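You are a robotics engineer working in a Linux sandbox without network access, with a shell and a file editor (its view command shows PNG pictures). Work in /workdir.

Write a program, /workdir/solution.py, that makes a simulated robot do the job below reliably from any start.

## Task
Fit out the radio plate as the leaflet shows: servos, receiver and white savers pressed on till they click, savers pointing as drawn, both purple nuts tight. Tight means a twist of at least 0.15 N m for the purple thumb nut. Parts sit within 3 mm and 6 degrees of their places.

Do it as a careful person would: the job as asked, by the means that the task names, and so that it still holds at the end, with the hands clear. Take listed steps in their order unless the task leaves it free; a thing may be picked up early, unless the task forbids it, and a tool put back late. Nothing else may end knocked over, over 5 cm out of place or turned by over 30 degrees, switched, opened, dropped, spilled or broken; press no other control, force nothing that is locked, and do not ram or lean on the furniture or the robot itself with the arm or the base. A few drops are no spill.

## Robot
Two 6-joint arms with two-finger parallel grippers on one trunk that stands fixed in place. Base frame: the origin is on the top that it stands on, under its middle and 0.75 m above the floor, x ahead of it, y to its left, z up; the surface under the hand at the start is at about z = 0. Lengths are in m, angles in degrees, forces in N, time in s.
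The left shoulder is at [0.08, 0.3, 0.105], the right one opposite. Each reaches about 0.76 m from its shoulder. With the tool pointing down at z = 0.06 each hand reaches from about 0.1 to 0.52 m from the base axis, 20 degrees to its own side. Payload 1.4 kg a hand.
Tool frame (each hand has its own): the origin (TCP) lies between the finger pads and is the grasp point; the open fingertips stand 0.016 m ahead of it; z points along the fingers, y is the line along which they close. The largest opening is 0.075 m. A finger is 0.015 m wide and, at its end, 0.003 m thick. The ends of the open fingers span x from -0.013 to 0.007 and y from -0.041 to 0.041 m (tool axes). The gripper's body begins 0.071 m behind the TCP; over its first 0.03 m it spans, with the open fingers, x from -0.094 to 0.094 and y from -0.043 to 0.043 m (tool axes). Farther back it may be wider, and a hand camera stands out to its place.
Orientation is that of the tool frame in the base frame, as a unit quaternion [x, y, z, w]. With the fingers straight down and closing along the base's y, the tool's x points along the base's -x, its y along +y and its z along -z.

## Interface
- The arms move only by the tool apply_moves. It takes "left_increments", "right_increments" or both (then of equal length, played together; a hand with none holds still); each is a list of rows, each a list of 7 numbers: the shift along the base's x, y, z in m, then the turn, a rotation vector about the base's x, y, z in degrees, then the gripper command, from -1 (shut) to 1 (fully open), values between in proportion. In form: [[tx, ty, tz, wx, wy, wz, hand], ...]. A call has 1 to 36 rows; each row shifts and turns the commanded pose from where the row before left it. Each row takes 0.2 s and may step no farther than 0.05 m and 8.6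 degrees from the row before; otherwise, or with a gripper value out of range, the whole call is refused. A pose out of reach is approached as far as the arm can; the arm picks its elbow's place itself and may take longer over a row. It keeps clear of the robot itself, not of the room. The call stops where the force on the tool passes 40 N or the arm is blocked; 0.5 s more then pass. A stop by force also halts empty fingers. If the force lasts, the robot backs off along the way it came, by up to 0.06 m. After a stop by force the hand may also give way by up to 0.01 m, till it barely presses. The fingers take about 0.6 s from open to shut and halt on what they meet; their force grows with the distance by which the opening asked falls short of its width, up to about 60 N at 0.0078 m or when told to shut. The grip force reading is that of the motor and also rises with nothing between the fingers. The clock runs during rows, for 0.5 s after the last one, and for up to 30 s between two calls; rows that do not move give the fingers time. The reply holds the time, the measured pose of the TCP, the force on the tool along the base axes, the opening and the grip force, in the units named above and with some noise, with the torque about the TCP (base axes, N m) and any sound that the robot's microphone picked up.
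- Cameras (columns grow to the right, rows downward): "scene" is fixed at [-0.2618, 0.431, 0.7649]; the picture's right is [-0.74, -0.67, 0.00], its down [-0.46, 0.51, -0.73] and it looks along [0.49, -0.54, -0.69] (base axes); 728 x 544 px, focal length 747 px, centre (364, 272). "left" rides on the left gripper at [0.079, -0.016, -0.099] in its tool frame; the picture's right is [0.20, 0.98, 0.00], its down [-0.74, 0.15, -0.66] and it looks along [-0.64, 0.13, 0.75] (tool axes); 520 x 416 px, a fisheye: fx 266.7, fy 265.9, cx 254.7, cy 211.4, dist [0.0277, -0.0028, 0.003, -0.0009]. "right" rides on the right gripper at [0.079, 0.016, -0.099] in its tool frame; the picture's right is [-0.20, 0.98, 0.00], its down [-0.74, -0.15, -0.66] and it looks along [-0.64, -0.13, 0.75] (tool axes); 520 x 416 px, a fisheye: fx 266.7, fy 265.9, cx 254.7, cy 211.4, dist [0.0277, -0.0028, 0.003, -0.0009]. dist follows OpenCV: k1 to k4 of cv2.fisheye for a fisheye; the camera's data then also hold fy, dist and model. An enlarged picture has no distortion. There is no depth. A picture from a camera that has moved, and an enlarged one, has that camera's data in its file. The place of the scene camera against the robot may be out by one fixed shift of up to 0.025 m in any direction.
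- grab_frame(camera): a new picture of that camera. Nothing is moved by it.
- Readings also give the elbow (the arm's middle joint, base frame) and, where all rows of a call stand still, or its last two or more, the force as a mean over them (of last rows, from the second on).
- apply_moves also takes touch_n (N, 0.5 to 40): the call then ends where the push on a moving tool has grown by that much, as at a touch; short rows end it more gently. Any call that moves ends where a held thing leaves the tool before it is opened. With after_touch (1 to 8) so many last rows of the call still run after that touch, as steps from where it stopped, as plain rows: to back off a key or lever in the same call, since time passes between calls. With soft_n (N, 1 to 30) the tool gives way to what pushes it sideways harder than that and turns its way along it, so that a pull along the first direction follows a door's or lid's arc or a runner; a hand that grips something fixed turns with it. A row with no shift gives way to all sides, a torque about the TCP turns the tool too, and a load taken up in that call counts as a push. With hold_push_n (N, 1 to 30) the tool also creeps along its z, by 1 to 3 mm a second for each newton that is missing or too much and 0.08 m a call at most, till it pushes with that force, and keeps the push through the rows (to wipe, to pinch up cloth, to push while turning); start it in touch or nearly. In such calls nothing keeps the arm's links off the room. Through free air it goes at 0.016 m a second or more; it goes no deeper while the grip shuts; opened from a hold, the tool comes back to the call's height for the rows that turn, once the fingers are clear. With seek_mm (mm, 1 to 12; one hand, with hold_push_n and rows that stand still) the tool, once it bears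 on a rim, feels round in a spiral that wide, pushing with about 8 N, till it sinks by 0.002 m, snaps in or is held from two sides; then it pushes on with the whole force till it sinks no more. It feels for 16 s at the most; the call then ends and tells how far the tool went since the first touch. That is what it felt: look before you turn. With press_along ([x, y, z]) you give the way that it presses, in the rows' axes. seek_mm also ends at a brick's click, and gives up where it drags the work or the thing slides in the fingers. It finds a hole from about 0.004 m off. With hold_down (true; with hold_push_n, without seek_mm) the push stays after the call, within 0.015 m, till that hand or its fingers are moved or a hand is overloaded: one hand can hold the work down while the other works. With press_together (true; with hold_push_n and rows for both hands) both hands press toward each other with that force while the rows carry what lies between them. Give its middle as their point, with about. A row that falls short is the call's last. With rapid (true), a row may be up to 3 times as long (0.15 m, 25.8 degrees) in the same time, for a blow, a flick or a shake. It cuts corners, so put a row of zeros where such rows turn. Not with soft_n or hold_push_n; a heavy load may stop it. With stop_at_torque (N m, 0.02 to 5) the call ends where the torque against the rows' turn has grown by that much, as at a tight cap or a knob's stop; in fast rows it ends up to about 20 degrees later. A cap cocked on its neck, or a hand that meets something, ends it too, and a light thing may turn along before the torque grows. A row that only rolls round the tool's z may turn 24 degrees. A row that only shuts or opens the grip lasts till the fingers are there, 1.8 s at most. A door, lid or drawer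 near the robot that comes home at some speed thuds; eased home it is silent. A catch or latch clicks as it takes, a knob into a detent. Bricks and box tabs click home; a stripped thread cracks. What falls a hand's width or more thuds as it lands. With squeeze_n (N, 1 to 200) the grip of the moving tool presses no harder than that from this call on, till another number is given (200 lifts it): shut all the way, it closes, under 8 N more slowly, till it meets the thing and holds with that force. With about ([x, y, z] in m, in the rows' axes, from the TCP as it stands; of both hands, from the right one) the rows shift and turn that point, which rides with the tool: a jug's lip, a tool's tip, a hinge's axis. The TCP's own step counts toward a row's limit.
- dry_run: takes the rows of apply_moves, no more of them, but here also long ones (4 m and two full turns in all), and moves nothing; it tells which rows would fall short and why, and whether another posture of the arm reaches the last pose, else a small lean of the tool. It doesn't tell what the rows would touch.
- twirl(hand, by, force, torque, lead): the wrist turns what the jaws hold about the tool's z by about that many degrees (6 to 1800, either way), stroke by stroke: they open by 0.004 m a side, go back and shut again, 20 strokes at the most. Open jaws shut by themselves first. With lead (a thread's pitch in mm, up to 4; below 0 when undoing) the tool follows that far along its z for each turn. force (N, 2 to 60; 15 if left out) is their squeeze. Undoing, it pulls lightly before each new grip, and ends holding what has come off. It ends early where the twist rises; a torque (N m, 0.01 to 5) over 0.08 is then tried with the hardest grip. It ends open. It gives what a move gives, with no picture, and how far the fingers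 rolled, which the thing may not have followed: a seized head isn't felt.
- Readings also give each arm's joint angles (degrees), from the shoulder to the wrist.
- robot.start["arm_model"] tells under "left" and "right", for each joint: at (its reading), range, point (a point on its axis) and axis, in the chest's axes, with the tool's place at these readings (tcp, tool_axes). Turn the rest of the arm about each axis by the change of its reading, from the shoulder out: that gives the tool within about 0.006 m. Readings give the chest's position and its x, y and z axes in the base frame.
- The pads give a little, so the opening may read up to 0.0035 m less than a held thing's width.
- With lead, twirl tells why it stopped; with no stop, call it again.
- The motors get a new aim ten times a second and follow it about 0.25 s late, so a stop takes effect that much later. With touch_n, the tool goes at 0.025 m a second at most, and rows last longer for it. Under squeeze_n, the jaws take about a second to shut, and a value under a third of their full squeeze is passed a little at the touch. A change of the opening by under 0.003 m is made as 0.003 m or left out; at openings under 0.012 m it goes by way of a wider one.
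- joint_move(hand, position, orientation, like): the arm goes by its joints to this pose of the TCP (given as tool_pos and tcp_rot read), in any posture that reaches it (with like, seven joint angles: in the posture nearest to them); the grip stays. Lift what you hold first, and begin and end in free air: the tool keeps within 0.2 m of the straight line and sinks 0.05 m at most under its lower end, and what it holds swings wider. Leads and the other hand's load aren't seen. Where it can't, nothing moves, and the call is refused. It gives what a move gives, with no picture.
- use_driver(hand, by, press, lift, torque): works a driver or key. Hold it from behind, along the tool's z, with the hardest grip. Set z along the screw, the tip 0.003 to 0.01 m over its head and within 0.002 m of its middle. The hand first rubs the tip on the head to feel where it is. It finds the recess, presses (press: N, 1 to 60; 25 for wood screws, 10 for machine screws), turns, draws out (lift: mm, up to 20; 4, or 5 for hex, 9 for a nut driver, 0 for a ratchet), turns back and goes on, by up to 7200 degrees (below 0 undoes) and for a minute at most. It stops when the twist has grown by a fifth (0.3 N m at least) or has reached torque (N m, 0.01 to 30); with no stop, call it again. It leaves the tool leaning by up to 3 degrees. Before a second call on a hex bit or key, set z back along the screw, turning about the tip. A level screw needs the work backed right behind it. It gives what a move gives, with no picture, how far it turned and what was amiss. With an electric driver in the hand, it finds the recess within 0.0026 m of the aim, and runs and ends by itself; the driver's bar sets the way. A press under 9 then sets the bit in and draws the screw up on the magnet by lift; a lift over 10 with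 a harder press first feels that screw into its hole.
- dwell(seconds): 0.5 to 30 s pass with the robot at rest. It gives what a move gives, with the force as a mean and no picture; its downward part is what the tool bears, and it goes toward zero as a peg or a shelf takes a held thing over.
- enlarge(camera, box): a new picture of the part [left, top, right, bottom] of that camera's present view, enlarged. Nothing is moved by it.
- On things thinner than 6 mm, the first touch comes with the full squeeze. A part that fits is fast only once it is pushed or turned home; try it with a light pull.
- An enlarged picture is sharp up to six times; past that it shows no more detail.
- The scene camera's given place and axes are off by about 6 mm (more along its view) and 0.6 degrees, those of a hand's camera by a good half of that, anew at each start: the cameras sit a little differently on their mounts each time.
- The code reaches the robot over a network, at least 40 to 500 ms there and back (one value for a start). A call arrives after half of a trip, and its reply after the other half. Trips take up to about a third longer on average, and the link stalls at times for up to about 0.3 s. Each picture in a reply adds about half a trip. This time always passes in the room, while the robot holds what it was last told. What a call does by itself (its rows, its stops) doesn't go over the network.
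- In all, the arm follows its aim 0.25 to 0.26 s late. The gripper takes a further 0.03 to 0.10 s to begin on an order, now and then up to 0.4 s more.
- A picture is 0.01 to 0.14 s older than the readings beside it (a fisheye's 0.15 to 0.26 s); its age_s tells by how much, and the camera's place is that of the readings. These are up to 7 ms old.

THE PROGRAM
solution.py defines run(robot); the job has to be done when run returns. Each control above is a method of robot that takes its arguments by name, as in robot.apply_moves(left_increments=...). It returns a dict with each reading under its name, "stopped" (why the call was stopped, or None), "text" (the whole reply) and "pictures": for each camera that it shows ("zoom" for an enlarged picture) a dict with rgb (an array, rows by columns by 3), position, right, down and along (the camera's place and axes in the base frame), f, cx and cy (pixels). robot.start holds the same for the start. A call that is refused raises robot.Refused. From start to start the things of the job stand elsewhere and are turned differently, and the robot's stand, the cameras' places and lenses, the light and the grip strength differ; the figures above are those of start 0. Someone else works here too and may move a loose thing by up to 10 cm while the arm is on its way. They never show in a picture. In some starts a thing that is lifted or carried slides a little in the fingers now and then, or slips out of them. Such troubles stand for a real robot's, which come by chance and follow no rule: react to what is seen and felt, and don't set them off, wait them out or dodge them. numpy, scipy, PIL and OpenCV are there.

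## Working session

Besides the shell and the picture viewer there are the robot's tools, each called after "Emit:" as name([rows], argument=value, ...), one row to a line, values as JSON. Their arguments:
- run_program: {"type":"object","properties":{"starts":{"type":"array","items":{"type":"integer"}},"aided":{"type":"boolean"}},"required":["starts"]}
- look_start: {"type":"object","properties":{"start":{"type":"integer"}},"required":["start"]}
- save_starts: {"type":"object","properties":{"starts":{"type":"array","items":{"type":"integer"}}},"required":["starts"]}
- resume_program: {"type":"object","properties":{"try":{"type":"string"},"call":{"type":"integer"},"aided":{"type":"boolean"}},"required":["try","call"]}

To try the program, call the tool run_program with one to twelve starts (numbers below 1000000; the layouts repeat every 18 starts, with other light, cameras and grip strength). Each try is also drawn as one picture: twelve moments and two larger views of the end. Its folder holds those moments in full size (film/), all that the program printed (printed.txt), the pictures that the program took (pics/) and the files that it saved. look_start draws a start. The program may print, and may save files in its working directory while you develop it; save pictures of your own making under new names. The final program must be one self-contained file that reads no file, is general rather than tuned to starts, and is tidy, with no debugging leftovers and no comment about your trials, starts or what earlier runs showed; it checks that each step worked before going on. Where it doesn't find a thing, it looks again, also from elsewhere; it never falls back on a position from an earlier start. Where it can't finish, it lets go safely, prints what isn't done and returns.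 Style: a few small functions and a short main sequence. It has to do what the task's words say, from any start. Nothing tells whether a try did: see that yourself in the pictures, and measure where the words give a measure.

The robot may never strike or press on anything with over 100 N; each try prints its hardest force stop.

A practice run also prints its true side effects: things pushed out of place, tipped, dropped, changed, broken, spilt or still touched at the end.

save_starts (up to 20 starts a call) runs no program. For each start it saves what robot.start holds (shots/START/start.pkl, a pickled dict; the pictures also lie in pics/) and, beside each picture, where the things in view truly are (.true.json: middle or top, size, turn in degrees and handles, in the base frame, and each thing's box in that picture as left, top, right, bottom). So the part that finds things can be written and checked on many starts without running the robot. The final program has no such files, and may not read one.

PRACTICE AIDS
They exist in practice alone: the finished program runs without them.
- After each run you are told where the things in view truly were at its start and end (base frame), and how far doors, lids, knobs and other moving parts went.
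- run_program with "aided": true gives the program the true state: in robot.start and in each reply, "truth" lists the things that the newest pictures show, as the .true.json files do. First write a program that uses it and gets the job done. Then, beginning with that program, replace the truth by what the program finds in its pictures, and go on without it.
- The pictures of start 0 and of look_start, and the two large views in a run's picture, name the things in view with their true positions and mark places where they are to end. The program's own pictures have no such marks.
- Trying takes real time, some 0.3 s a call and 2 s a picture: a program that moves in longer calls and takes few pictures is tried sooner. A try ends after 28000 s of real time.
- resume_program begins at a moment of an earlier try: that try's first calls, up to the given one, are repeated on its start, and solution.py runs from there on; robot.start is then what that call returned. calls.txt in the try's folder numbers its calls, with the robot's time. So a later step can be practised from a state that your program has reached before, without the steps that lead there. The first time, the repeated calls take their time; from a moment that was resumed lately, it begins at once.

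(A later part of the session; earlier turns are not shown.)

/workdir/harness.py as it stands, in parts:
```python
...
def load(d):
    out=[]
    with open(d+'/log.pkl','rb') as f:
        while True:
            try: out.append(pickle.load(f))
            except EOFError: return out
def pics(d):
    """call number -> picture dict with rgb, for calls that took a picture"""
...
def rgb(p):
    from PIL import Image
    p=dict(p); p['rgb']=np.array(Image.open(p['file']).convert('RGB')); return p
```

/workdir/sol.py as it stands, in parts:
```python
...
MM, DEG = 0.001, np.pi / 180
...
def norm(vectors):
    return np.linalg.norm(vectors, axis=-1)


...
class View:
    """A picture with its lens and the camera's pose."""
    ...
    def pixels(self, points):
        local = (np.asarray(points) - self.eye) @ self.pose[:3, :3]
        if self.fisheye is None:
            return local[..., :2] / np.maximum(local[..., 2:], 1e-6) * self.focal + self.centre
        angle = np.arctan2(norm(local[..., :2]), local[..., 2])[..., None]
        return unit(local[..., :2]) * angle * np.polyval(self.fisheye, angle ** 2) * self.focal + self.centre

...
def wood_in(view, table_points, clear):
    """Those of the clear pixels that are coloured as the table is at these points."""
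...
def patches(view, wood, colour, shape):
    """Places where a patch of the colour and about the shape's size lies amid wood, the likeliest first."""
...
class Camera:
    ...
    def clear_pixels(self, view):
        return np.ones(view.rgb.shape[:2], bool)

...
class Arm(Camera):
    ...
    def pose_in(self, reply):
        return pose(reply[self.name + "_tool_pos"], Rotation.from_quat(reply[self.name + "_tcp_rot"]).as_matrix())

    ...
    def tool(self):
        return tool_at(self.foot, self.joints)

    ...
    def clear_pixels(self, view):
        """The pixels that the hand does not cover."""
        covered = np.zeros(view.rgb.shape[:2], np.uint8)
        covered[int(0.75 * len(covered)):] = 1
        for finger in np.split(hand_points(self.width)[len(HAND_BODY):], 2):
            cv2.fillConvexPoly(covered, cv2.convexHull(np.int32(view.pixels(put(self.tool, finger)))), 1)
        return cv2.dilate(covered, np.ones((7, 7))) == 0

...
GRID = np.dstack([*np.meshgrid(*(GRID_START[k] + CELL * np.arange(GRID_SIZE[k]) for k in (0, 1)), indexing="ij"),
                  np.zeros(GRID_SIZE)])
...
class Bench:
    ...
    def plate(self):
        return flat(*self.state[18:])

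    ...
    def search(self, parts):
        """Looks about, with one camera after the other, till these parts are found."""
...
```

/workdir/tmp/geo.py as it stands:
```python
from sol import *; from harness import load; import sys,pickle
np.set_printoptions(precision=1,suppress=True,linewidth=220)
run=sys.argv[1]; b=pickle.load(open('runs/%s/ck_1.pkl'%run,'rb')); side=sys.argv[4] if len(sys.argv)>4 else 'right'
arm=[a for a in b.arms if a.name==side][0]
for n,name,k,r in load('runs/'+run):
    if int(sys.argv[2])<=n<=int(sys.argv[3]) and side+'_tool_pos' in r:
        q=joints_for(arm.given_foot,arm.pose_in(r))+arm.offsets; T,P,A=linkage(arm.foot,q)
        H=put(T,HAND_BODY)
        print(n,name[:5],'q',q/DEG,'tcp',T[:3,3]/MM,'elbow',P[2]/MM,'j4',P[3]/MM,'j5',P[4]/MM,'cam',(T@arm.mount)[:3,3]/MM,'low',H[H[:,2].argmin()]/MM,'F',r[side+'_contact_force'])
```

View /workdir/tmp/m.png

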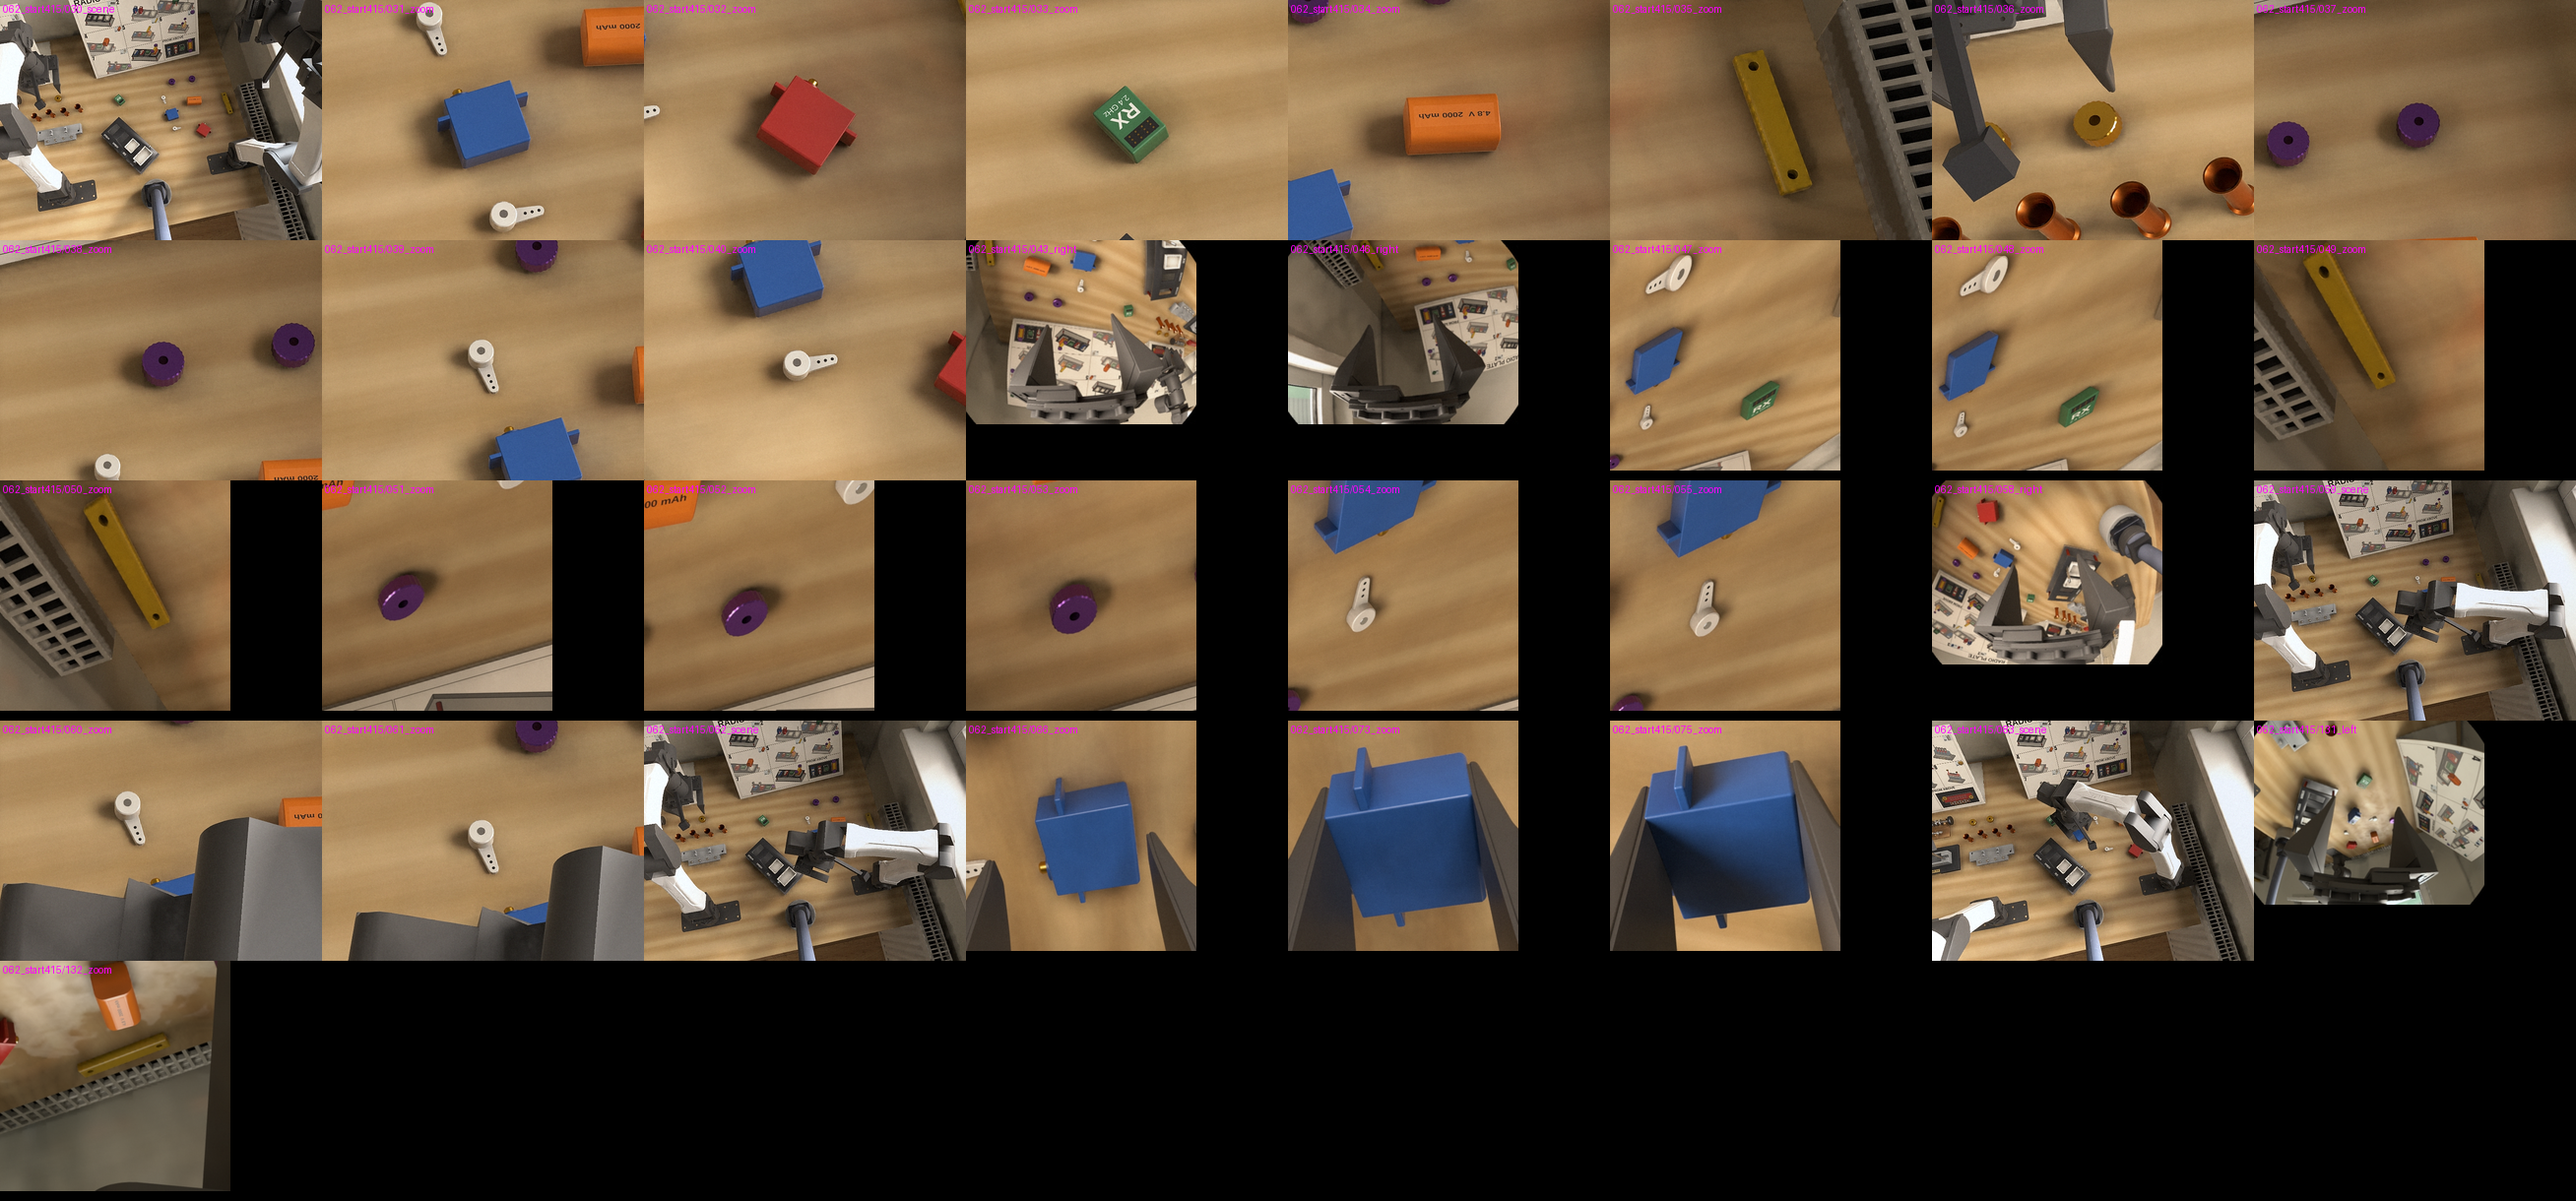

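Emit:
run_program(starts=[415,423,419,417,422], aided=true)

```text
start 415: the program ran to its end; ended at 64 s after 49 calls; force stops 0; side effects: none; picture: runs/066_start415/film.png
truly, at the start (base frame, m): radio plate middle [0.186, 0.058, 0.045], turned -145.0 degrees; orange battery pack middle [0.305, -0.206, 0.015], turned -9.0 degrees; yellow battery bar middle [0.274, -0.328, 0.004], turned -87.0 degrees; blue servo middle [0.272, -0.114, 0.01], turned 117.0 degrees; white servo saver middle [0.215, -0.12, 0.006], turned 1.0 degrees; red servo middle [0.19, -0.215, 0.01], turned 64.0 degrees; white servo saver middle [0.335, -0.097, 0.006], turned -81.0 degrees; green receiver middle [0.367, 0.068, 0.009], turned 122.0 degrees; purple thumb nut middle [0.401, -0.142, 0.008], turned 30.0 degrees; purple thumb nut middle [0.397, -0.221, 0.008], turned 172.0 degrees; intake trumpet middle [0.355, 0.271, 0.021], turned -90.0 degrees; intake trumpet middle [0.359, 0.323, 0.021], turned -90.0 degrees; brass thumb nut middle [0.42, 0.295, 0.008], turned -90.0 degrees; intake trumpet middle [0.359, 0.219, 0.021], turned -90.0 degrees; brass thumb nut middle [0.42, 0.36, 0.008], turned -90.0 degrees; intake trumpet middle [0.355, 0.375, 0.021], turned -90.0 degrees
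truly, at the end (base frame, m): radio plate middle [0.186, 0.058, 0.045], turned -145.0 degrees; orange battery pack middle [0.305, -0.206, 0.015], turned -9.0 degrees; yellow battery bar middle [0.274, -0.328, 0.004], turned -87.0 degrees; blue servo middle [0.272, -0.114, 0.01], turned 117.0 degrees; white servo saver middle [0.215, -0.12, 0.006], turned 1.0 degrees; red servo middle [0.19, -0.215, 0.01], turned 64.0 degrees; white servo saver middle [0.335, -0.097, 0.006], turned -81.0 degrees; green receiver middle [0.367, 0.068, 0.009], turned 122.0 degrees; purple thumb nut middle [0.401, -0.142, 0.008], turned 30.0 degrees; purple thumb nut middle [0.397, -0.221, 0.008], turned 172.0 degrees; intake trumpet middle [0.355, 0.271, 0.021], turned -90.0 degrees; intake trumpet middle [0.359, 0.323, 0.021], turned -90.0 degrees; brass thumb nut middle [0.42, 0.295, 0.008], turned -90.0 degrees; brass thumb nut middle [0.42, 0.36, 0.008], turned -90.0 degrees; intake trumpet middle [0.359, 0.219, 0.021], turned -90.0 degrees; intake trumpet middle [0.355, 0.375, 0.021], turned -90.0 degrees

start 423: the program ran to its end; ended at 170 s after 157 calls; force stops 0; side effects: none; picture: runs/066_start423/film.png
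truly, at the start (base frame, m): radio plate middle [0.321, -0.248, 0.045], turned 177.0 degrees; orange battery pack middle [0.468, -0.401, 0.015], turned -6.0 degrees; yellow battery bar middle [0.364, -0.362, 0.004], turned -114.0 degrees; blue servo middle [0.092, -0.091, 0.01], turned -25.0 degrees; white servo saver middle [0.498, -0.144, 0.006], turned -166.0 degrees; red servo middle [0.504, 0.067, 0.01], turned 0.0 degrees; white servo saver middle [0.414, -0.041, 0.006], turned 81.0 degrees; green receiver middle [0.427, -0.127, 0.009], turned -101.0 degrees; purple thumb nut middle [0.503, -0.274, 0.008], turned -144.0 degrees; purple thumb nut middle [0.397, -0.473, 0.008], turned 168.0 degrees; intake trumpet middle [0.405, 0.225, 0.021], turned -90.0 degrees; camshaft middle [0.45, 0.37, 0.019], turned -90.0 degrees; engine crankcase middle [0.345, 0.37, 0.07], turned -90.0 degrees; crankshaft middle [0.487, 0.369, 0.025], turned -90.0 degrees; brass thumb nut middle [0.47, 0.21, 0.008], turned -90.0 degrees; intake trumpet middle [0.409, 0.173, 0.021], turned -90.0 degrees
truly, at the end (base frame, m): radio plate middle [0.321, -0.248, 0.045], turned 177.0 degrees; orange battery pack middle [0.468, -0.401, 0.015], turned -6.0 degrees; yellow battery bar middle [0.364, -0.362, 0.004], turned -114.0 degrees; blue servo middle [0.092, -0.091, 0.01], turned -25.0 degrees; white servo saver middle [0.498, -0.144, 0.006], turned -166.0 degrees; red servo middle [0.504, 0.067, 0.01], turned 0.0 degrees; purple thumb nut middle [0.503, -0.274, 0.008], turned -144.0 degrees; purple thumb nut middle [0.397, -0.473, 0.008], turned 168.0 degrees; engine crankcase middle [0.345, 0.37, 0.07], turned -90.0 degrees; camshaft middle [0.45, 0.37, 0.019], turned -90.0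 degrees; intake trumpet middle [0.405, 0.225, 0.021], turned -90.0 degrees; wooden shaft rest middle [0.47, 0.37, 0.015], turned -90.0 degrees; crankshaft middle [0.487, 0.369, 0.025], turned -90.0 degrees; cylinder block middle [0.33, 0.59, 0.02], turned -90.0 degrees; cylinder head middle [0.324, 0.15, 0.017], turned -90.0 degrees; intake trumpet middle [0.409, 0.173, 0.021], turned -90.0 degrees

start 419: the program ran to its end; ended at 62 s after 41 calls; force stops 0; side effects: none; picture: runs/066_start419/film.png
truly, at the start (base frame, m): radio plate middle [0.36, -0.178, 0.045], turned -7.0 degrees; orange battery pack middle [0.259, 0.005, 0.015], turned 75.0 degrees; yellow battery bar middle [0.269, -0.325, 0.004], turned -80.0 degrees; blue servo middle [0.155, -0.254, 0.01], turned 55.0 degrees; white servo saver middle [0.508, 0.143, 0.006], turned -149.0 degrees; red servo middle [0.164, 0.027, 0.01], turned -117.0 degrees; white servo saver middle [0.269, 0.067, 0.006], turned -15.0 degrees; green receiver middle [0.412, 0.06, 0.009], turned 144.0 degrees; purple thumb nut middle [0.357, -0.321, 0.008], turned 139.0 degrees; purple thumb nut middle [0.381, -0.079, 0.008], turned -14.0 degrees; intake trumpet middle [0.355, 0.271, 0.021], turned -90.0 degrees; intake trumpet middle [0.359, 0.323, 0.021], turned -90.0 degrees; brass thumb nut middle [0.42, 0.295, 0.008], turned -90.0 degrees; intake trumpet middle [0.359, 0.219, 0.021], turned -90.0 degrees; brass thumb nut middle [0.42, 0.36, 0.008], turned -90.0 degrees; intake trumpet middle [0.355, 0.375, 0.021], turned -90.0 degrees
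truly, at the end (base frame, m): radio plate middle [0.36, -0.178, 0.045], turned -7.0 degrees; orange battery pack middle [0.259, 0.005, 0.015], turned 75.0 degrees; yellow battery bar middle [0.269, -0.325, 0.004], turned -80.0 degrees; blue servo middle [0.155, -0.254, 0.01], turned 55.0 degrees; white servo saver middle [0.508, 0.143, 0.006], turned -149.0 degrees; red servo middle [0.164, 0.027, 0.01], turned -117.0 degrees; white servo saver middle [0.269, 0.067, 0.006], turned -15.0 degrees; green receiver middle [0.412, 0.06, 0.009], turned 144.0 degrees; purple thumb nut middle [0.357, -0.321, 0.008], turned 139.0 degrees; purple thumb nut middle [0.381, -0.079, 0.008], turned -14.0 degrees; intake trumpet middle [0.355, 0.271, 0.021], turned -90.0 degrees; intake trumpet middle [0.359, 0.323, 0.021], turned -90.0 degrees; brass thumb nut middle [0.42, 0.295, 0.008], turned -90.0 degrees; intake trumpet middle [0.359, 0.219, 0.021], turned -90.0 degrees; brass thumb nut middle [0.42, 0.36, 0.008], turned -90.0 degrees; intake trumpet middle [0.355, 0.375, 0.021], turned -90.0 degrees

start 417: the program ran to its end; ended at 70 s after 45 calls; force stops 0; side effects: none; picture: runs/066_start417/film.png
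truly, at the start (base frame, m): radio plate middle [0.255, -0.189, 0.045], turned -111.0 degrees; orange battery pack middle [0.307, 0.003, 0.015], turned -93.0 degrees; yellow battery bar middle [0.285, -0.35, 0.004], turned -63.0 degrees; blue servo middle [0.417, -0.019, 0.01], turned 112.0 degrees; white servo saver middle [0.408, -0.158, 0.006], turned -132.0 degrees; red servo middle [0.111, 0.03, 0.01], turned -134.0 degrees; white servo saver middle [0.428, 0.047, 0.006], turned 0.0 degrees; green receiver middle [0.482, -0.001, 0.009], turned -126.0 degrees; purple thumb nut middle [0.425, -0.296, 0.008], turned 162.0 degrees; purple thumb nut middle [0.209, -0.366, 0.008], turned 155.0 degrees; intake trumpet middle [0.409, 0.273, 0.021], turned -90.0 degrees; intake trumpet middle [0.405, 0.325, 0.021], turned -90.0 degrees; intake trumpet middle [0.405, 0.221, 0.021], turned -90.0 degrees; brass thumb nut middle [0.47, 0.31, 0.008], turned -90.0 degrees; cylinder head middle [0.324, 0.25, 0.017], turned -90.0 degrees; brass thumb nut middle [0.47, 0.245, 0.008], turned -90.0 degrees
truly, at the end (base frame, m): radio plate middle [0.255, -0.189, 0.045], turned -111.0 degrees; orange battery pack middle [0.307, 0.003, 0.015], turned -93.0 degrees; yellow battery bar middle [0.285, -0.35, 0.004], turned -63.0 degrees; blue servo middle [0.417, -0.019, 0.01], turned 112.0 degrees; white servo saver middle [0.408, -0.158, 0.006], turned -132.0 degrees; red servo middle [0.111, 0.03, 0.01], turned -134.0 degrees; white servo saver middle [0.428, 0.047, 0.006], turned 0.0 degrees; green receiver middle [0.482, -0.001, 0.009], turned -126.0 degrees; purple thumb nut middle [0.425, -0.296, 0.008], turned 162.0 degrees; purple thumb nut middle [0.209, -0.366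, 0.008], turned 155.0 degrees; intake trumpet middle [0.409, 0.273, 0.021], turned -90.0 degrees; intake trumpet middle [0.405, 0.325, 0.021], turned -90.0 degrees; intake trumpet middle [0.405, 0.221, 0.021], turned -90.0 degrees; brass thumb nut middle [0.47, 0.31, 0.008], turned -90.0 degrees; cylinder head middle [0.324, 0.25, 0.017], turned -90.0 degrees; brass thumb nut middle [0.47, 0.245, 0.008], turned -90.0 degrees

start 422: the program ran to its end; ended at 122 s after 85 calls; force stops 0; side effects: none; picture: runs/066_start422/film.png
truly, at the start (base frame, m): radio plate middle [0.348, -0.185, 0.045], turned 82.0 degrees; orange battery pack middle [0.164, -0.349, 0.015], turned -145.0 degrees; yellow battery bar middle [0.188, -0.531, 0.004], turned -100.0 degrees; blue servo middle [0.336, -0.376, 0.01], turned 18.0 degrees; white servo saver middle [0.428, -0.325, 0.006], turned 67.0 degrees; red servo middle [0.461, -0.187, 0.01], turned 59.0 degrees; white servo saver middle [0.245, -0.164, 0.006], turned 92.0 degrees; green receiver middle [0.458, -0.572, 0.009], turned 74.0 degrees; purple thumb nut middle [0.364, -0.588, 0.008], turned -172.0 degrees; purple thumb nut middle [0.481, -0.409, 0.008], turned -31.0 degrees; camshaft middle [0.45, 0.27, 0.019], turned -90.0 degrees; engine crankcase middle [0.345, 0.27, 0.07], turned -90.0 degrees; crankshaft middle [0.487, 0.269, 0.025], turned -90.0 degrees; wooden shaft rest middle [0.47, 0.27, 0.015], turned -90.0 degrees; intake trumpet middle [0.405, 0.125, 0.021], turned -90.0 degrees; brass thumb nut middle [0.47, 0.11, 0.008], turned -90.0 degrees
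truly, at the end (base frame, m): radio plate middle [0.348, -0.185, 0.045], turned 82.0 degrees; orange battery pack middle [0.164, -0.349, 0.015], turned -145.0 degrees; yellow battery bar middle [0.188, -0.531, 0.004], turned -100.0 degrees; blue servo middle [0.336, -0.376, 0.01], turned 18.0 degrees; white servo saver middle [0.428, -0.325, 0.006], turned 67.0 degrees; red servo middle [0.461, -0.187, 0.01], turned 59.0 degrees; white servo saver middle [0.245, -0.164, 0.006], turned 92.0 degrees; green receiver middle [0.458, -0.572, 0.009], turned 74.0 degrees; purple thumb nut middle [0.364, -0.588, 0.008], turned -172.0 degrees; purple thumb nut middle [0.481, -0.409, 0.008], turned -31.0 degrees; intake trumpet middle [0.409, -0.031, 0.021], turned -90.0 degrees; radio plate leaflet middle [0.624, -0.25, 0.133], turned -88.0 degrees
```

```bash
cd /workdir; cut -c1-230 runs/066_start415/log.txt; echo; for s in 423 422 417; do grep -c identify runs/066_start$s/log.txt; grep "FOUND\|SETBACK" runs/066_start$s/log.txt; done
```

```text
[0] STEP 1 t 0.0
[3] match_plate score 0.76/538 [ 179.8   50.9 -144.5] 14.1s
[10] find_mount score 0.58/208 [ 79.9  15.1 -98. ] 4.2s
[12] see_plate score 0.64/487 (array([-0., -0.,  0., -0.,  0., -0.]), array([ 191.2,   42.5, -144.5]), array([ 1.3, -0.9, -2.4, -2.8,  1.6, -1.4]), array([-21.3,  -1.6, -12.2])) 2.6s
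[14] see_plate score 0.60/512 (array([-1.4,  0.3, -1.2, -0.1,  0.1, -0.1]), array([ 194.3,   69. , -144.5]), array([-2. ,  2.3, -5. , -3.6,  0.2, -4.5]), array([-36.5,  13.3,  -9.3])) 2.2s
[16] see_plate score 0.68/465 (array([-1.6,  1.4,  0.2,  0.6,  0.3,  0.2]), array([ 193.7,   68. , -144.6]), array([-1.7,  2.4, -5.1, -3.4,  0.6, -4. ]), array([-36.1,  12.5,  -9.2])) 1.3s
[18] see_plate score 0.69/504 (array([-1. ,  0.6, -0.5,  0.2,  0.2,  0.1]), array([ 194.6,   67.9, -144.6]), array([-1.8,  2.3, -5.2, -3.3,  0.7, -4.1]), array([-35.6,  13.5,  -9.6])) 1.2s
[20] see_plate score 0.72/558 (array([-0.2, -3.5, -0.6, -0.3,  0.2, -0.1]), array([ 195.5,   66.4, -144.4]), array([-1.8,  1.7, -3.9, -4. ,  0.6, -4.3]), array([-33.8,  13.9,  -7.1])) 1.2s
[22] see_plate score 0.83/545 (array([-0. ,  1. , -0.6,  0.5,  0.4, -0.1]), array([ 196. ,   65.9, -144.4]), array([-1.8,  1.6, -3.7, -4.1,  0.7, -4.3]), array([-33.3,  14. ,  -6.5])) 1.3s
[25] identify blue servo [ 282.1 -106.3   10. ] 0.78/330
[25] identify score 0.78/330 blue servo 2.0s
[26] identify red servo [ 199.8 -206.5   10. ] 0.82/331
[26] identify score 0.82/331 red servo 2.9s
[27] identify green receiver [378.   76.8  10. ] 0.85/250
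[27] identify score 0.85/250 green receiver 1.6s
[28] identify orange battery [ 318.1 -199.5   10. ] 0.78/183
[28] identify score 0.78/183 orange battery 1.1s
[29] identify yellow bar [ 282.5 -319.3   10. ] 0.65/268
[29] identify score 0.65/268 yellow bar 0.8s
[30] identify purple nut [ 409.5 -213.2   10. ] 0.82/177
[30] identify score 0.82/177 purple nut 0.8s
[31] identify purple nut [ 412.6 -134.    10. ] 0.79/177
[31] identify score 0.79/177 purple nut 0.8s
[32] identify white saver [347.2 -88.4  10. ] 0.83/232
[32] identify score 0.83/232 white saver 1.0s
[33] identify white saver [ 225.6 -109.5   10. ] 0.77/235
[33] identify score 0.77/235 white saver 1.3s
[38] identify green receiver [377.2  76.3   8.5] 0.33/250
[39] identify green receiver [355.5  49.3  10. ] 0.50/250
[39] identify score 0.50/250 green receiver 2.3s
[40] identify purple nut [ 411.2 -134.2    7.5] 0.27/175
[41] identify purple nut [ 391.6 -150.2   10. ] 0.52/177
[42] identify purple nut [ 388.9 -227.5   10. ] 0.58/177
[42] identify score 0.58/177 purple nut 2.7s
[43] identify white saver [345.  -89.5   5.6] 0.49/201
[44] identify white saver [ 327.1 -108.5   10. ] 0.69/231
[44] identify score 0.69/231 white saver 2.4s
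[48] identify white saver [ 327.7 -104.7    5.5] 0.22/232
[49] identify white saver [347.4 -88.5  10. ] 0.82/232
[49] identify score 0.82/232 white saver 2.0s
[49] CHECKPOINT 1
[49] FOUND blue servo [10.5  7.9 -0.1] yaw 68
[49] FOUND red servo [9.8 6.9 0.1] yaw 68
[49] FOUND green receiver [10.2  8.3 -0.5] yaw 0
[49] FOUND orange battery [10.3  7.7 -0.6] yaw -179
[49] FOUND yellow bar [10.9  6.5 -0.1] yaw -179
[49] FOUND purple nut [10.7  7.7 -0.5] yaw -172
[49] FOUND purple nut [-7.4 -5.6 -0.6] yaw -159
[49] FOUND white saver [10.   7.5 -0.4] yaw 0
[49] FOUND white saver [10.3  7.4 -0.3] yaw 0

109
[157] FOUND blue servo [1.9 3.  0.2] yaw 68
[157] FOUND red servo [1.  7.6 0.1] yaw 69
[157] FOUND green receiver [ 1.2  1.  -0.5] yaw 0
[157] FOUND orange battery [-1.4  7.5 -0.7] yaw 2
[157] FOUND yellow bar None
[157] FOUND purple nut [-0.6  6.  -0.6] yaw 143
[157] FOUND purple nut [ 0.5  0.6 -0.6] yaw -143
[157] FOUND white saver [ 2.1  0.3 -0.4] yaw 0
[157] FOUND white saver [ 2.1  0.  -0.4] yaw 0
59
[85] FOUND blue servo [  0.8 -12.1  -0.5] yaw -110
[85] FOUND red servo [  0.4 -11.3  -0.5] yaw 69
[85] FOUND green receiver [  0.4 -11.5  -0.6] yaw 0
[85] FOUND orange battery [ -0.1 -11.9  -0.6] yaw 179
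[85] FOUND yellow bar [ -6.  -18.    0.2] yaw -179
[85] FOUND purple nut [ -0.4 -10.8  -0.5] yaw 43
[85] FOUND purple nut [ -0.  -11.3  -0.5] yaw -164
[85] FOUND white saver [  0.  -11.4  -0.4] yaw 0
[85] FOUND white saver [  0.2 -11.4  -0.4] yaw 0
24
[45] FOUND blue servo [ 0.6 -0.4 -0.2] yaw 69
[45] FOUND red servo [ 0.6 -1.6  0.1] yaw 69
[45] FOUND green receiver [ 0.6 -0.2 -0.6] yaw 0
[45] FOUND orange battery [-0.6  4.6 -0.4] yaw -179
[45] FOUND yellow bar [ 0.8  0.7 -0.1] yaw 179
[45] FOUND purple nut [ 0.9  0.4 -0.5] yaw -154
[45] FOUND purple nut [-0.3  0.8 -0.5] yaw -137
[45] FOUND white saver [ 1.1 -0.1 -0.4] yaw 0
[45] FOUND white saver [ 0.5 -0.5 -0.4] yaw 0
```

```bash
cd /workdir; ./py tmp/geo.py 066_start415 11 46; ./py - <<'EOF'
from harness import load
for n,name,k,r in load('runs/066_start415'):
    if n in (34,36,45): print(n,name,r['text'][:900]); 
EOF
```

```text
11 apply q [70.2  0.7 80.  75.9 91.3 -3.4] tcp [138.    3.8 223.4] elbow [  34.5 -264.3  362.4] j4 [113.3 -46.  461.3] j5 [123.3 -18.3 393.4] cam [ 88.  -98.2 281.1] low [  69.2 -110.1  268.8] F [2.1, 2.3, 3.1]
13 apply q [ 54.2  12.8  81.2  78.   78.8 -39.1] tcp [213.7 -18.1 153.5] elbow [  72.6 -222.3  355.9] j4 [218.  -20.6 398.4] j5 [224.  -12.3 325.1] cam [ 211.4 -118.7  231.5] low [264.4 -36.2 218.3] F [-0.7, -0.7, 1.3]
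15 apply q [ 59.6  11.7  79.8  77.1  83.6 -88.4] tcp [234.4  17.9 171. ] elbow [  63.9 -222.5  357. ] j4 [188.7 -10.  410.6] j5 [196.1   2.6 338. ] cam [294.4 -57.3 254.5] low [215.8 -38.6 230.7] F [-0.5, -0.7, -2.1]
17 apply q [60.4 15.4 76.1 76.9 84.6  9. ] tcp [176.2  22.5 163.7] elbow [  71.3 -207.6  353. ] j4 [193.2   6.6 406.5] j5 [200.5  19.5 334. ] cam [113.5 -51.2 246.5] low [206.8 -24.9 226.3] F [-0.6, -3.1, -1.5]
19 apply q [52.3 -8.3 91.6 74.4 77.3 42.2] tcp [143.3 -28.2 222.9] elbow [  15.7 -300.2  359.7] j4 [ 160.3 -113.3  447.9] j5 [177.5 -91.1 379.4] cam [ 57.2 -71.6 306.1] low [144.1 -99.5 267.9] F [-0.3, 1.5, 2.4]
21 apply q [48.8  2.7 97.7 64.2 69.7 90.4] tcp [176.9  36.  169.8] elbow [  48.1 -261.6  362.2] j4 [213.9 -72.  376.7] j5 [226.7 -57.3 305.4] cam [135.4  50.5 289.3] low [226.6 -78.  190.6] F [-0.5, 0.0, 1.9]
23 apply q [  0.4 -13.3  49.8  74.7  90.2   0.2] tcp [ 291.7 -284.6  459.7] elbow [ -14.  -286.3  355.4] j4 [  83.7 -285.6  587.9] j5 [ 152.7 -285.2  561.1] cam [ 171.3 -269.8  420.9] low [ 167.9 -314.9  400.6] F [0.7, 1.2, -3.0]
34 apply q [32.4  8.7 79.7 78.7 92.2  2.1] tcp [ 294.1 -121.8  181.8] elbow [  77.4 -253.8  359.4] j4 [ 282.9 -123.4  425.9] j5 [ 296.7 -114.6  353.7] cam [ 199.1 -156.5  259.1] low [251.9 -91.9 248.4] F [-0.2, -0.5, 0.7]
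36 apply q [  4.8 -12.1  93.6  76.4  96.    9.5] tcp [ 274.6 -275.5  213.1] elbow [  -8.6 -289.   356.6] j4 [ 224.1 -269.5  452. ] j5 [ 251.7 -267.2  383.4] cam [ 165.6 -246.4  272.2] low [ 150.3 -230.1  260.2] F [1.6, 0.8, 2.8]
45 apply q [ 61.1  -9.2 104.9  77.9  91.8   1.5] tcp [ 131.8 -103.6  150.6] elbow [  16.  -305.4  359.1] j4 [136.5 -86.7 394.3] j5 [140.5 -79.5 320.7] cam [  70.8 -172.5  238.7] low [ 84.3 -91.7 219.2] F [0.0, -0.1, 2.0]
34 apply_moves t: 51.7
left_tool_pos: [0.3981, 0.294, 0.1192]
left_tcp_rot: [-0.003, 1.0, -0.007, -0.003]
left_contact_force: [-0.8, 0.2, -0.2]
left_mean force: [0.15, 0.1, 0.17]
left_moment: [0.01, -0.02, -0.01]
left_width: 0.0749
left_finger_force: 0.0
left_joint angles: [0.5, 25.0, 0.0, 75.3, 80.0, 89.2, 0.8]
left_elbow: [0.1918, 0.299, 0.3439]
right_tool_pos: [0.2936, -0.1405, 0.1807]
right_tcp_rot: [-0.239, 0.969, 0.008, 0.059]
right_contact_force: [-0.2, -0.5, 0.7]
right_mean force: [0.42, -0.14, 1.62]
right_moment: [0.01, 0.03, 0.06]
right_width: 0.0749
right_finger_force: 0.0
right_joint angles: [34.2, 7.1, 0.0, 83.5, 82.7, 91.5, 6.5]
right_elbow: [0.1029, -0.2701, 0.367]
right joints allow a turn about the tool's z of: [110.0, -130.0]
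chest position: [-0.0001, -0.0, 0.1048]
chest axes: [[1.0, 0.0, 0.0], [0.0, 1.0, 0.0], [0.0, 0.0, 1.0]]
36 apply_moves t: 55.4
left_tool_pos: [0.3981, 0.294, 0.1192]
left_tcp_rot: [-0.003, 1.0, -0.007, -0.003]
left_contact_force: [0.0, 0.0, -0.2]
left_mean force: [-0.08, 0.12, -0.39]
left_moment: [0.04, 0.02, 0.01]
left_width: 0.0749
left_finger_force: 0.0
left_joint angles: [0.5, 25.0, 0.0, 75.3, 80.0, 89.2, 0.8]
left_elbow: [0.1918, 0.299, 0.3439]
right_tool_pos: [0.2781, -0.2799, 0.2053]
right_tcp_rot: [0.069, 0.987, -0.021, 0.144]
right_contact_force: [1.6, 0.8, 2.8]
right_mean force: [1.91, 0.69, 2.33]
right_moment: [0.03, -0.03, 0.04]
right_width: 0.0749
right_finger_force: 0.0
right_joint angles: [6.5, -13.7, 0.0, 97.4, 80.4, 95.3, 13.8]
right_elbow: [0.0179, -0.305, 0.361]
right joints allow a turn about the tool's z of: [110.0, -140.0]
chest position: [-0.0001, -0.0, 0.1048]
chest axes: [[1.0, 0.0, 0.0], [0.0, 1.0, 0.0], [0.0, 0.0, 1.0]]
45 apply_moves t: 62.6
left_tool_pos: [0.3981, 0.2941, 0.1192]
left_tcp_rot: [-0.003, 1.0, -0.007, -0.003]
left_contact_force: [-0.5, 0.0, -0.5]
left_mean force: [0.0, 0.31, -0.11]
left_moment: [-0.03, 0.0, -0.01]
left_width: 0.0749
left_finger_force: 0.0
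left_joint angles: [0.5, 25.0, 0.0, 75.3, 80.0, 89.2, 0.8]
left_elbow: [0.1918, 0.299, 0.3439]
right_tool_pos: [0.1401, -0.1404, 0.1499]
right_tcp_rot: [-0.478, 0.878, -0.007, 0.007]
right_contact_force: [0.0, -0.1, 2.0]
right_mean force: [0.24, -0.52, 1.62]
right_moment: [-0.05, -0.01, -0.03]
right_width: 0.0749
right_finger_force: 0.0
right_joint angles: [62.9, -10.8, 0.0, 108.6, 81.9, 91.2, 5.9]
right_elbow: [0.0469, -0.3259, 0.3641]
right joints allow a turn about the tool's z of: [120.0, -130.0]
chest position: [-0.0001, -0.0, 0.1048]
chest axes: [[1.0, 0.0, 0.0], [0.0, 1.0, 0.0], [0.0, 0.0, 1.0]]
```

```bash
cd /workdir; cat harness.py; cat > tmp/lk.py <<'EOF'
from sol import *; import sol,pickle,glob,sys,re
from harness import *
np.set_printoptions(precision=0,suppress=True,linewidth=220,floatmode='fixed')
sol.SceneCamera=Camera
for d in sorted(sum((glob.glob('runs/%s*'%r) for r in sys.argv[1:]),[])):
    if not glob.glob(d+'/ck_1.pkl'): continue
    b=pickle.load(open(d+'/ck_1.pkl','rb')); L=load(d); pp=pics(d)
    n1=int(re.search(r'\[(\d+)\] CHECKPOINT 1',open(d+'/log.txt').read())[1]); arm=b.arms[0]; reply=None; shift=None; out=[]
    for n,name,kw,r in L:
        if 'right_tool_pos' in r: reply=r
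        for t in r.get('truth',[]):
            if t['name']=='radio plate' and shift is None: shift=b.plate[:2,3]-t['centre'][:2]; pl=np.array(t['centre'][:2])
        if n>n1: break
        if name=='grab_frame' and kw['camera']=='right' and len(out)<3:
            arm.reply=reply; arm.read_pose=arm.pose_in(reply); v=View(rgb(pp[n]),arm.tool@arm.mount); E=[]
            for t in r.get('truth',[]):
                if t['name'].split()[0] in ('blue','red','green','orange','purple','white') and 'cover' not in t['name']:
                    bx=t['box'] if 'box' in t else list(t['boxes'].values())[0]
                    if isinstance(bx,dict): bx=list(bx.values())[0]
                    u=np.array([(bx[0]+bx[2])/2,(bx[1]+bx[3])/2]); c=np.array(t['centre'])
                    if min(bx)<3 or bx[2]>516 or bx[3]>330 or norm(c-v.eye)>.45: continue
                    x=c.copy()
                    for _ in range(5):
                        J=np.array([(v.pixels([x+1e-4*e])[0]-v.pixels([x])[0])/1e-4 for e in (X,Y)]).T
                        x[:2]+=np.linalg.solve(J,u-v.pixels([x])[0])
                    E.append((x-c)[:2]-shift)
            out.append('%s q%s'%(np.median(E,0)/MM if E else '-',(arm.joints/DEG)[[0,1,4,5]]))
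    print(d[5:],'pl',pl/MM,'sh',shift/MM,*out)
EOF
./py tmp/lk.py 066 055 057 058 2>&1 | tail -50
```

```text
import pickle,os,time,numpy as np
class Log:
    """Proxy that records every call (without the pixels) in log.pkl."""
    def __init__(s,robot):
        s._r=robot; s.start=robot.start; s.Refused=robot.Refused; s.n=0; s.f=open('log.pkl','wb'); s._w('start',{},robot.start)
    def _w(s,name,k,r):
        r=dict(r); r['pictures']={c:{a:b for a,b in p.items() if a!='rgb'} for c,p in r.get('pictures',{}).items()}
        pickle.dump((s.n,name,k,r),s.f); s.f.flush()
    def note(s,tag,**k):
        pickle.dump((s.n,'note:'+tag,k,{}),s.f); s.f.flush()
    def __getattr__(s,name):
        def call(**k):
            r=getattr(s._r,name)(**k); s.n+=1; s._w(name,k,r); return r
        return call
def load(d):
    out=[]
    with open(d+'/log.pkl','rb') as f:
        while True:
            try: out.append(pickle.load(f))
            except EOFError: return out
def pics(d):
    """call number -> picture dict with rgb, for calls that took a picture"""
    from PIL import Image
    import glob
    files=sorted((f for f in glob.glob(d+'/pics/*.png') if not os.path.basename(f).startswith('000_')),key=lambda f:int(os.path.basename(f).split('_')[0]))
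    L=[e for e in load(d) if e[1] in('enlarge','grab_frame')]
    out={}
    for e,f in zip(L,files):
        p=dict(next(iter(e[3]['pictures'].values()))); p['file']=f; p['camera']=e[2]['camera']; out[e[0]]=p
    return out
def rgb(p):
    from PIL import Image
    p=dict(p); p['rgb']=np.array(Image.open(p['file']).convert('RGB')); return p
Traceback (most recent call last):
  File "/workdir/tmp/lk.py", line 18, in <module>
    bx=t['box'] if 'box' in t else list(t['boxes'].values())[0]
                                        ~^^^^^^^^^
KeyError: 'boxes'
```

```bash
cd /workdir; ./py - <<'EOF'
from harness import load
for n,name,k,r in load('runs/066_start415'):
    if n==37: print(r.keys()); print(r['truth'][:3]); print(r['pictures'])
EOF
ls runs/066_start415/pics | sed -n 60,80p | tr '\n' ' '
```

```text
dict_keys(['stopped', 'text', 'taken', 'truth', 'pictures'])
[{'name': 'radio plate', 'centre': [0.186, 0.058, 0.045], 'size': [0.2, 0.096, 0.09], 'yaw': -145.0, 'tilt': 0, 'foot_top_z': [0.0, 0.09]}, {'name': 'orange battery pack', 'centre': [0.305, -0.206, 0.015], 'size': [0.029, 0.052, 0.029], 'yaw': -9.0, 'tilt': 0, 'foot_top_z': [0.0, 0.029]}, {'name': 'yellow battery bar', 'centre': [0.274, -0.328, 0.004], 'size': [0.018, 0.088, 0.008], 'yaw': -87.0, 'tilt': 0, 'foot_top_z': [0.0, 0.008]}]
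{'right': {'position': array([ 0.1774, -0.248 ,  0.2783]), 'right': array([0.3313, 0.9428, 0.037 ]), 'down': array([ 0.4941, -0.2068,  0.8444]), 'along': array([ 0.8038, -0.2615, -0.5344]), 'f': 266.7, 'cx': 254.7, 'cy': 211.4, 'fy': 265.9, 'dist': array([ 0.0277, -0.0028,  0.003 , -0.0009]), 'model': 'fisheye', 'age_s': 0.218}}
046_zoom.png 047_zoom.json 047_zoom.png 048_zoom.json 048_zoom.png 049_zoom.json 049_zoom.png 050_zoom.json 050_zoom.png 051_zoom.json 051_zoom.png 054_right.json 054_right.png 055_scene.json 055_scene.png 056_zoom.json 056_zoom.png 057_zoom.json 057_zoom.png 
```

```bash
cd /workdir; sed -n '/^def wood_in/,$p' src/c_vision.py; cat > tmp/lk.py <<'EOF'
from sol import *; import sol,pickle,glob,sys,re
from harness import *
np.set_printoptions(precision=0,suppress=True,linewidth=220,floatmode='fixed')
sol.SceneCamera=Camera
for d in sorted(sum((glob.glob('runs/%s*'%r) for r in sys.argv[1:]),[])):
    if not glob.glob(d+'/ck_1.pkl'): continue
    b=pickle.load(open(d+'/ck_1.pkl','rb')); L=load(d); pp=pics(d)
    n1=int(re.search(r'\[(\d+)\] CHECKPOINT 1',open(d+'/log.txt').read())[1]); arm=b.arms[0]; reply=None; shift=None; out=[]
    for n,name,kw,r in L:
        if 'right_tool_pos' in r: reply=r
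        for t in r.get('truth',[]):
            if t['name']=='radio plate' and shift is None: shift=b.plate[:2,3]-t['centre'][:2]; pl=np.array(t['centre'][:2])
        if n>n1 or shift is None and n>3: break
        if name=='grab_frame' and kw['camera']=='right' and len(out)<3:
            arm.reply=reply; arm.read_pose=arm.pose_in(reply); v=View(rgb(pp[n]),arm.tool@arm.mount); E=[]
            wood=wood_in(v,GRID[b.bare],arm.clear_pixels(v))
            for p in b.parts[:4]+b.parts[5:6]:
                S=patches(v,wood,p.colour,p.shape)
                for t in r.get('truth',[]):
                    c=np.array(t['centre'])
                    if t['name'].startswith(p.colour) and 'cover' not in t['name'] and len(S) and norm(c-v.eye)<.42:
                        e=min(((s-c)[:2]-shift for s in S),key=norm)
                        if norm(e)<.05: E.append(e)
            out.append('%s q%s'%(np.median(E,0)/MM if E else '-',(arm.joints/DEG)[[0,1,4,5]]))
    if out: print(d[5:],'pl',pl/MM,'sh',shift/MM,*out)
EOF
./py tmp/lk.py 066 041 055 057 058 2>&1 | tail -50
```

```text
def wood_in(view, table_points, clear):
    """Those of the clear pixels that are coloured as the table is at these points."""
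    light, colour = view.tones[..., 0], view.colour
    samples = view.sample(colour, table_points, 0)[view.sample(clear & coloured(view, "wood"), table_points, False)]
    if len(samples) < 500:
        return np.zeros(light.shape, bool)
    ratio = colour / np.percentile(np.abs(samples), 60) / np.exp(1j * np.median(np.angle(samples)))
    strongest = 1.45 + (light - 13.5).clip(0) / 2
    return clear & (np.abs(np.angle(ratio)) < 14 * DEG) & (np.abs(ratio) > 0.7) & (np.abs(ratio) < strongest)


def patches(view, wood, colour, shape):
    """Places where a patch of the colour and about the shape's size lies amid wood, the likeliest first."""
    mask = cv2.morphologyEx(coloured(view, colour).astype(np.uint8), cv2.MORPH_CLOSE, np.ones((3, 3)))
    count, labels, stats, middles = cv2.connectedComponentsWithStats(mask)
    area, found = ConvexHull(shape.hull).area / 4, []
    for k in np.flatnonzero(stats[1:, 4] > 12) + 1:
        place = view.on_level(middles[k], 0.01)
        pixels_per_metre = view.focal[0] / norm(place - view.eye)
        size = stats[k, 4] / pixels_per_metre ** 2 / area
        if 0.15 < size < 2 and -0.05 < place[0] < 0.7 and abs(place[1]) < 0.8 and view.overlooks(place):
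            distance = cv2.distanceTransform((labels != k).astype(np.uint8), cv2.DIST_L2, 3) / pixels_per_metre
            amid_wood = wood[(distance > 6 * MM) & (distance < 14 * MM)].mean()
            found += [(amid_wood * min(size, 1 / size), place)] * int(amid_wood > (0.55 if colour == "white" else 0.3))
    return [place for _, place in sorted(found, key=lambda entry: -entry[0])]


041_start206 pl [ 348. -185.] sh [ -2. -10.] [5. 5.] q[33.  7. 87. -5.] [ 2. -7.] q[  4.   3.  92. -14.] - q[ 76. -32.  93. -20.]
041_start208 pl [ 204. -160.] sh [ 1. -3.] [1. 4.] q[32.  9. 89.  2.] [4. 0.] q[ 3. -0. 93. -4.] [-0. -0.] q[ 56. -24.  84.   6.]
041_start209 pl [254. -73.] sh [-1.  2.] [ 2. -0.] q[43.  9. 99. -9.] [ 0. -3.] q[  4. -12.  94.  -2.] [0. 2.] q[ 61.  -9.  87. -10.]
041_start214 pl [194. -59.] sh [-1. -3.] [-2.  1.] q[34.  7. 89. -5.] [-2. -2.] q[-2.  1. 88. -7.] [4. 2.] q[ 72. -16.  92.   1.]
041_start219 pl [ 255. -189.] sh [4. 1.] [1. 2.] q[33.  7. 89. -6.] [-0. -3.] q[-2.  0. 89. -8.] [15.  2.] q[ 73. -24.  92.   2.]
041_start220 pl [ 209. -138.] sh [ 2. -4.] [-0.  4.] q[32.  8. 88.  2.] [-1. -1.] q[ 3. -0. 92. -4.] [0. 2.] q[ 55. -24.  84.   5.]
041_start221 pl [ 360. -178.] sh [3. 2.] [1. 1.] q[43.  9. 99. -9.] [-1. -2.] q[  4. -12.  95.  -2.] [3. 8.] q[61. -9. 85. -9.]
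041_start223 pl [ 250. -103.] sh [-1. -2.] [2. 2.] q[43.  9. 99. -9.] [ 2. -2.] q[  5. -13.  94.  -1.] [2. 1.] q[61. -9. 87. -9.]
041_start224 pl [ 348. -185.] sh [  1. -13.] [3. 5.] q[33.  7. 87. -5.] [-5. -6.] q[-2.  1. 87. -7.] - q[ 76. -33.  93. -12.]
041_start225 pl [ 321. -248.] sh [-1. -2.] [-1.  3.] q[43.  8. 98. -8.] [ 3. -1.] q[  5. -12.  94.  -1.] [-0.  2.] q[ 72. -23.  92.   8.]
041_start229 pl [183. -81.] sh [2. 1.] [1. 1.] q[33.  6. 88. -4.] [-3. -4.] q[-2.  0. 89. -5.] [6. 1.] q[ 71. -15.  90.   2.]
041_start231 pl [ 334. -134.] sh [6. 2.] [-0.  1.] q[32.  9. 89.  2.] [-1. -6.] q[  5. -12.  94.  10.] [2. 4.] q[ 60. -21.  86.   2.]
055_start1001 pl [254. -73.] sh [0. 0.] [ 3. -0.] q[ 43.   9.  99. -10.] [-1. -4.] q[  4. -12.  94.  -3.] [2. 3.] q[ 61.  -9.  86. -11.]
055_start1013 pl [ 360. -178.] sh [1. 1.] [-1. -0.] q[16. 28. 71. -4.] [-0.  0.] q[ 20.  34. 109. -12.] [-2.  2.] q[ 24.   9.  70. -19.]
055_start1017 pl [ 321. -248.] sh [-0. -1.] [-0.  2.] q[43.  8. 98. -9.] [ 2. -3.] q[  5. -12.  94.  -1.] [1. 4.] q[ 72. -23.  93.   8.]
055_start1022 pl [ 316. -188.] sh [ 2. -0.] [0. 1.] q[34.  7. 89. -5.] [-0. -3.] q[-2.  1. 89. -7.] [4. 3.] q[ 72. -24.  92.   2.]
055_start1040 pl [ 316. -188.] sh [ 1. -0.] [1. 1.] q[33.  7. 89. -5.] [-2. -3.] q[-2.  0. 89. -7.] [2. 3.] q[ 72. -23.  91.   2.]
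055_start1079 pl [ 270. -190.] sh [3. 1.] [2. 2.] q[33.  8. 88.  2.] [ 2. -6.] q[  6. -12.  94.  10.] [ 2. 11.] q[ 72. -23.  92.  19.]
055_start1094 pl [ 316. -188.] sh [ 3. -1.] [-0.  2.] q[33.  7. 88. -5.] [ 1. -5.] q[ 32.  -1. 117. -13.] [-0. -1.] q[ 72. -23.  91.  -4.]
055_start320 pl [ 316. -188.] sh [ 3. -1.] [1. 2.] q[33.  7. 88. -5.] [-1. -5.] q[-2.  1. 89. -7.] [4. 4.] q[ 71. -23.  91.   1.]
066_start415 pl [186.  58.] sh [10.  8.] [-8. -8.] q[32.  9. 92.  2.] [-16. -15.] q[  5. -12.  96.   9.] [-1.  2.] q[61. -9. 92.  1.]
066_start417 pl [ 255. -189.] sh [ 0. -0.] [1. 3.] q[ 42.   9.  97. -10.] [5. 1.] q[  5. -12.  94.  -3.] [2. 5.] q[ 72. -24.  92.   6.]
066_start419 pl [ 360. -178.] sh [ 2. -0.] [ 4. -0.] q[42.  9. 99. -9.] [-1. -1.] q[  5. -12.  95.  -2.] [ 3. 12.] q[ 85. -20. 101.  -5.]
066_start422 pl [ 348. -185.] sh [ -0. -11.] [3. 5.] q[33.  7. 87. -6.] [-0. -7.] q[  3.   2.  91. -15.] - q[ 77. -23.  93.  -9.]
066_start423 pl [ 321. -248.] sh [0. 2.] [-2.  3.] q[43.  8. 99. -9.] [ 0. -3.] q[  5. -12.  95.  -2.] [-1.  7.] q[ 72. -23.  93.   7.]
```

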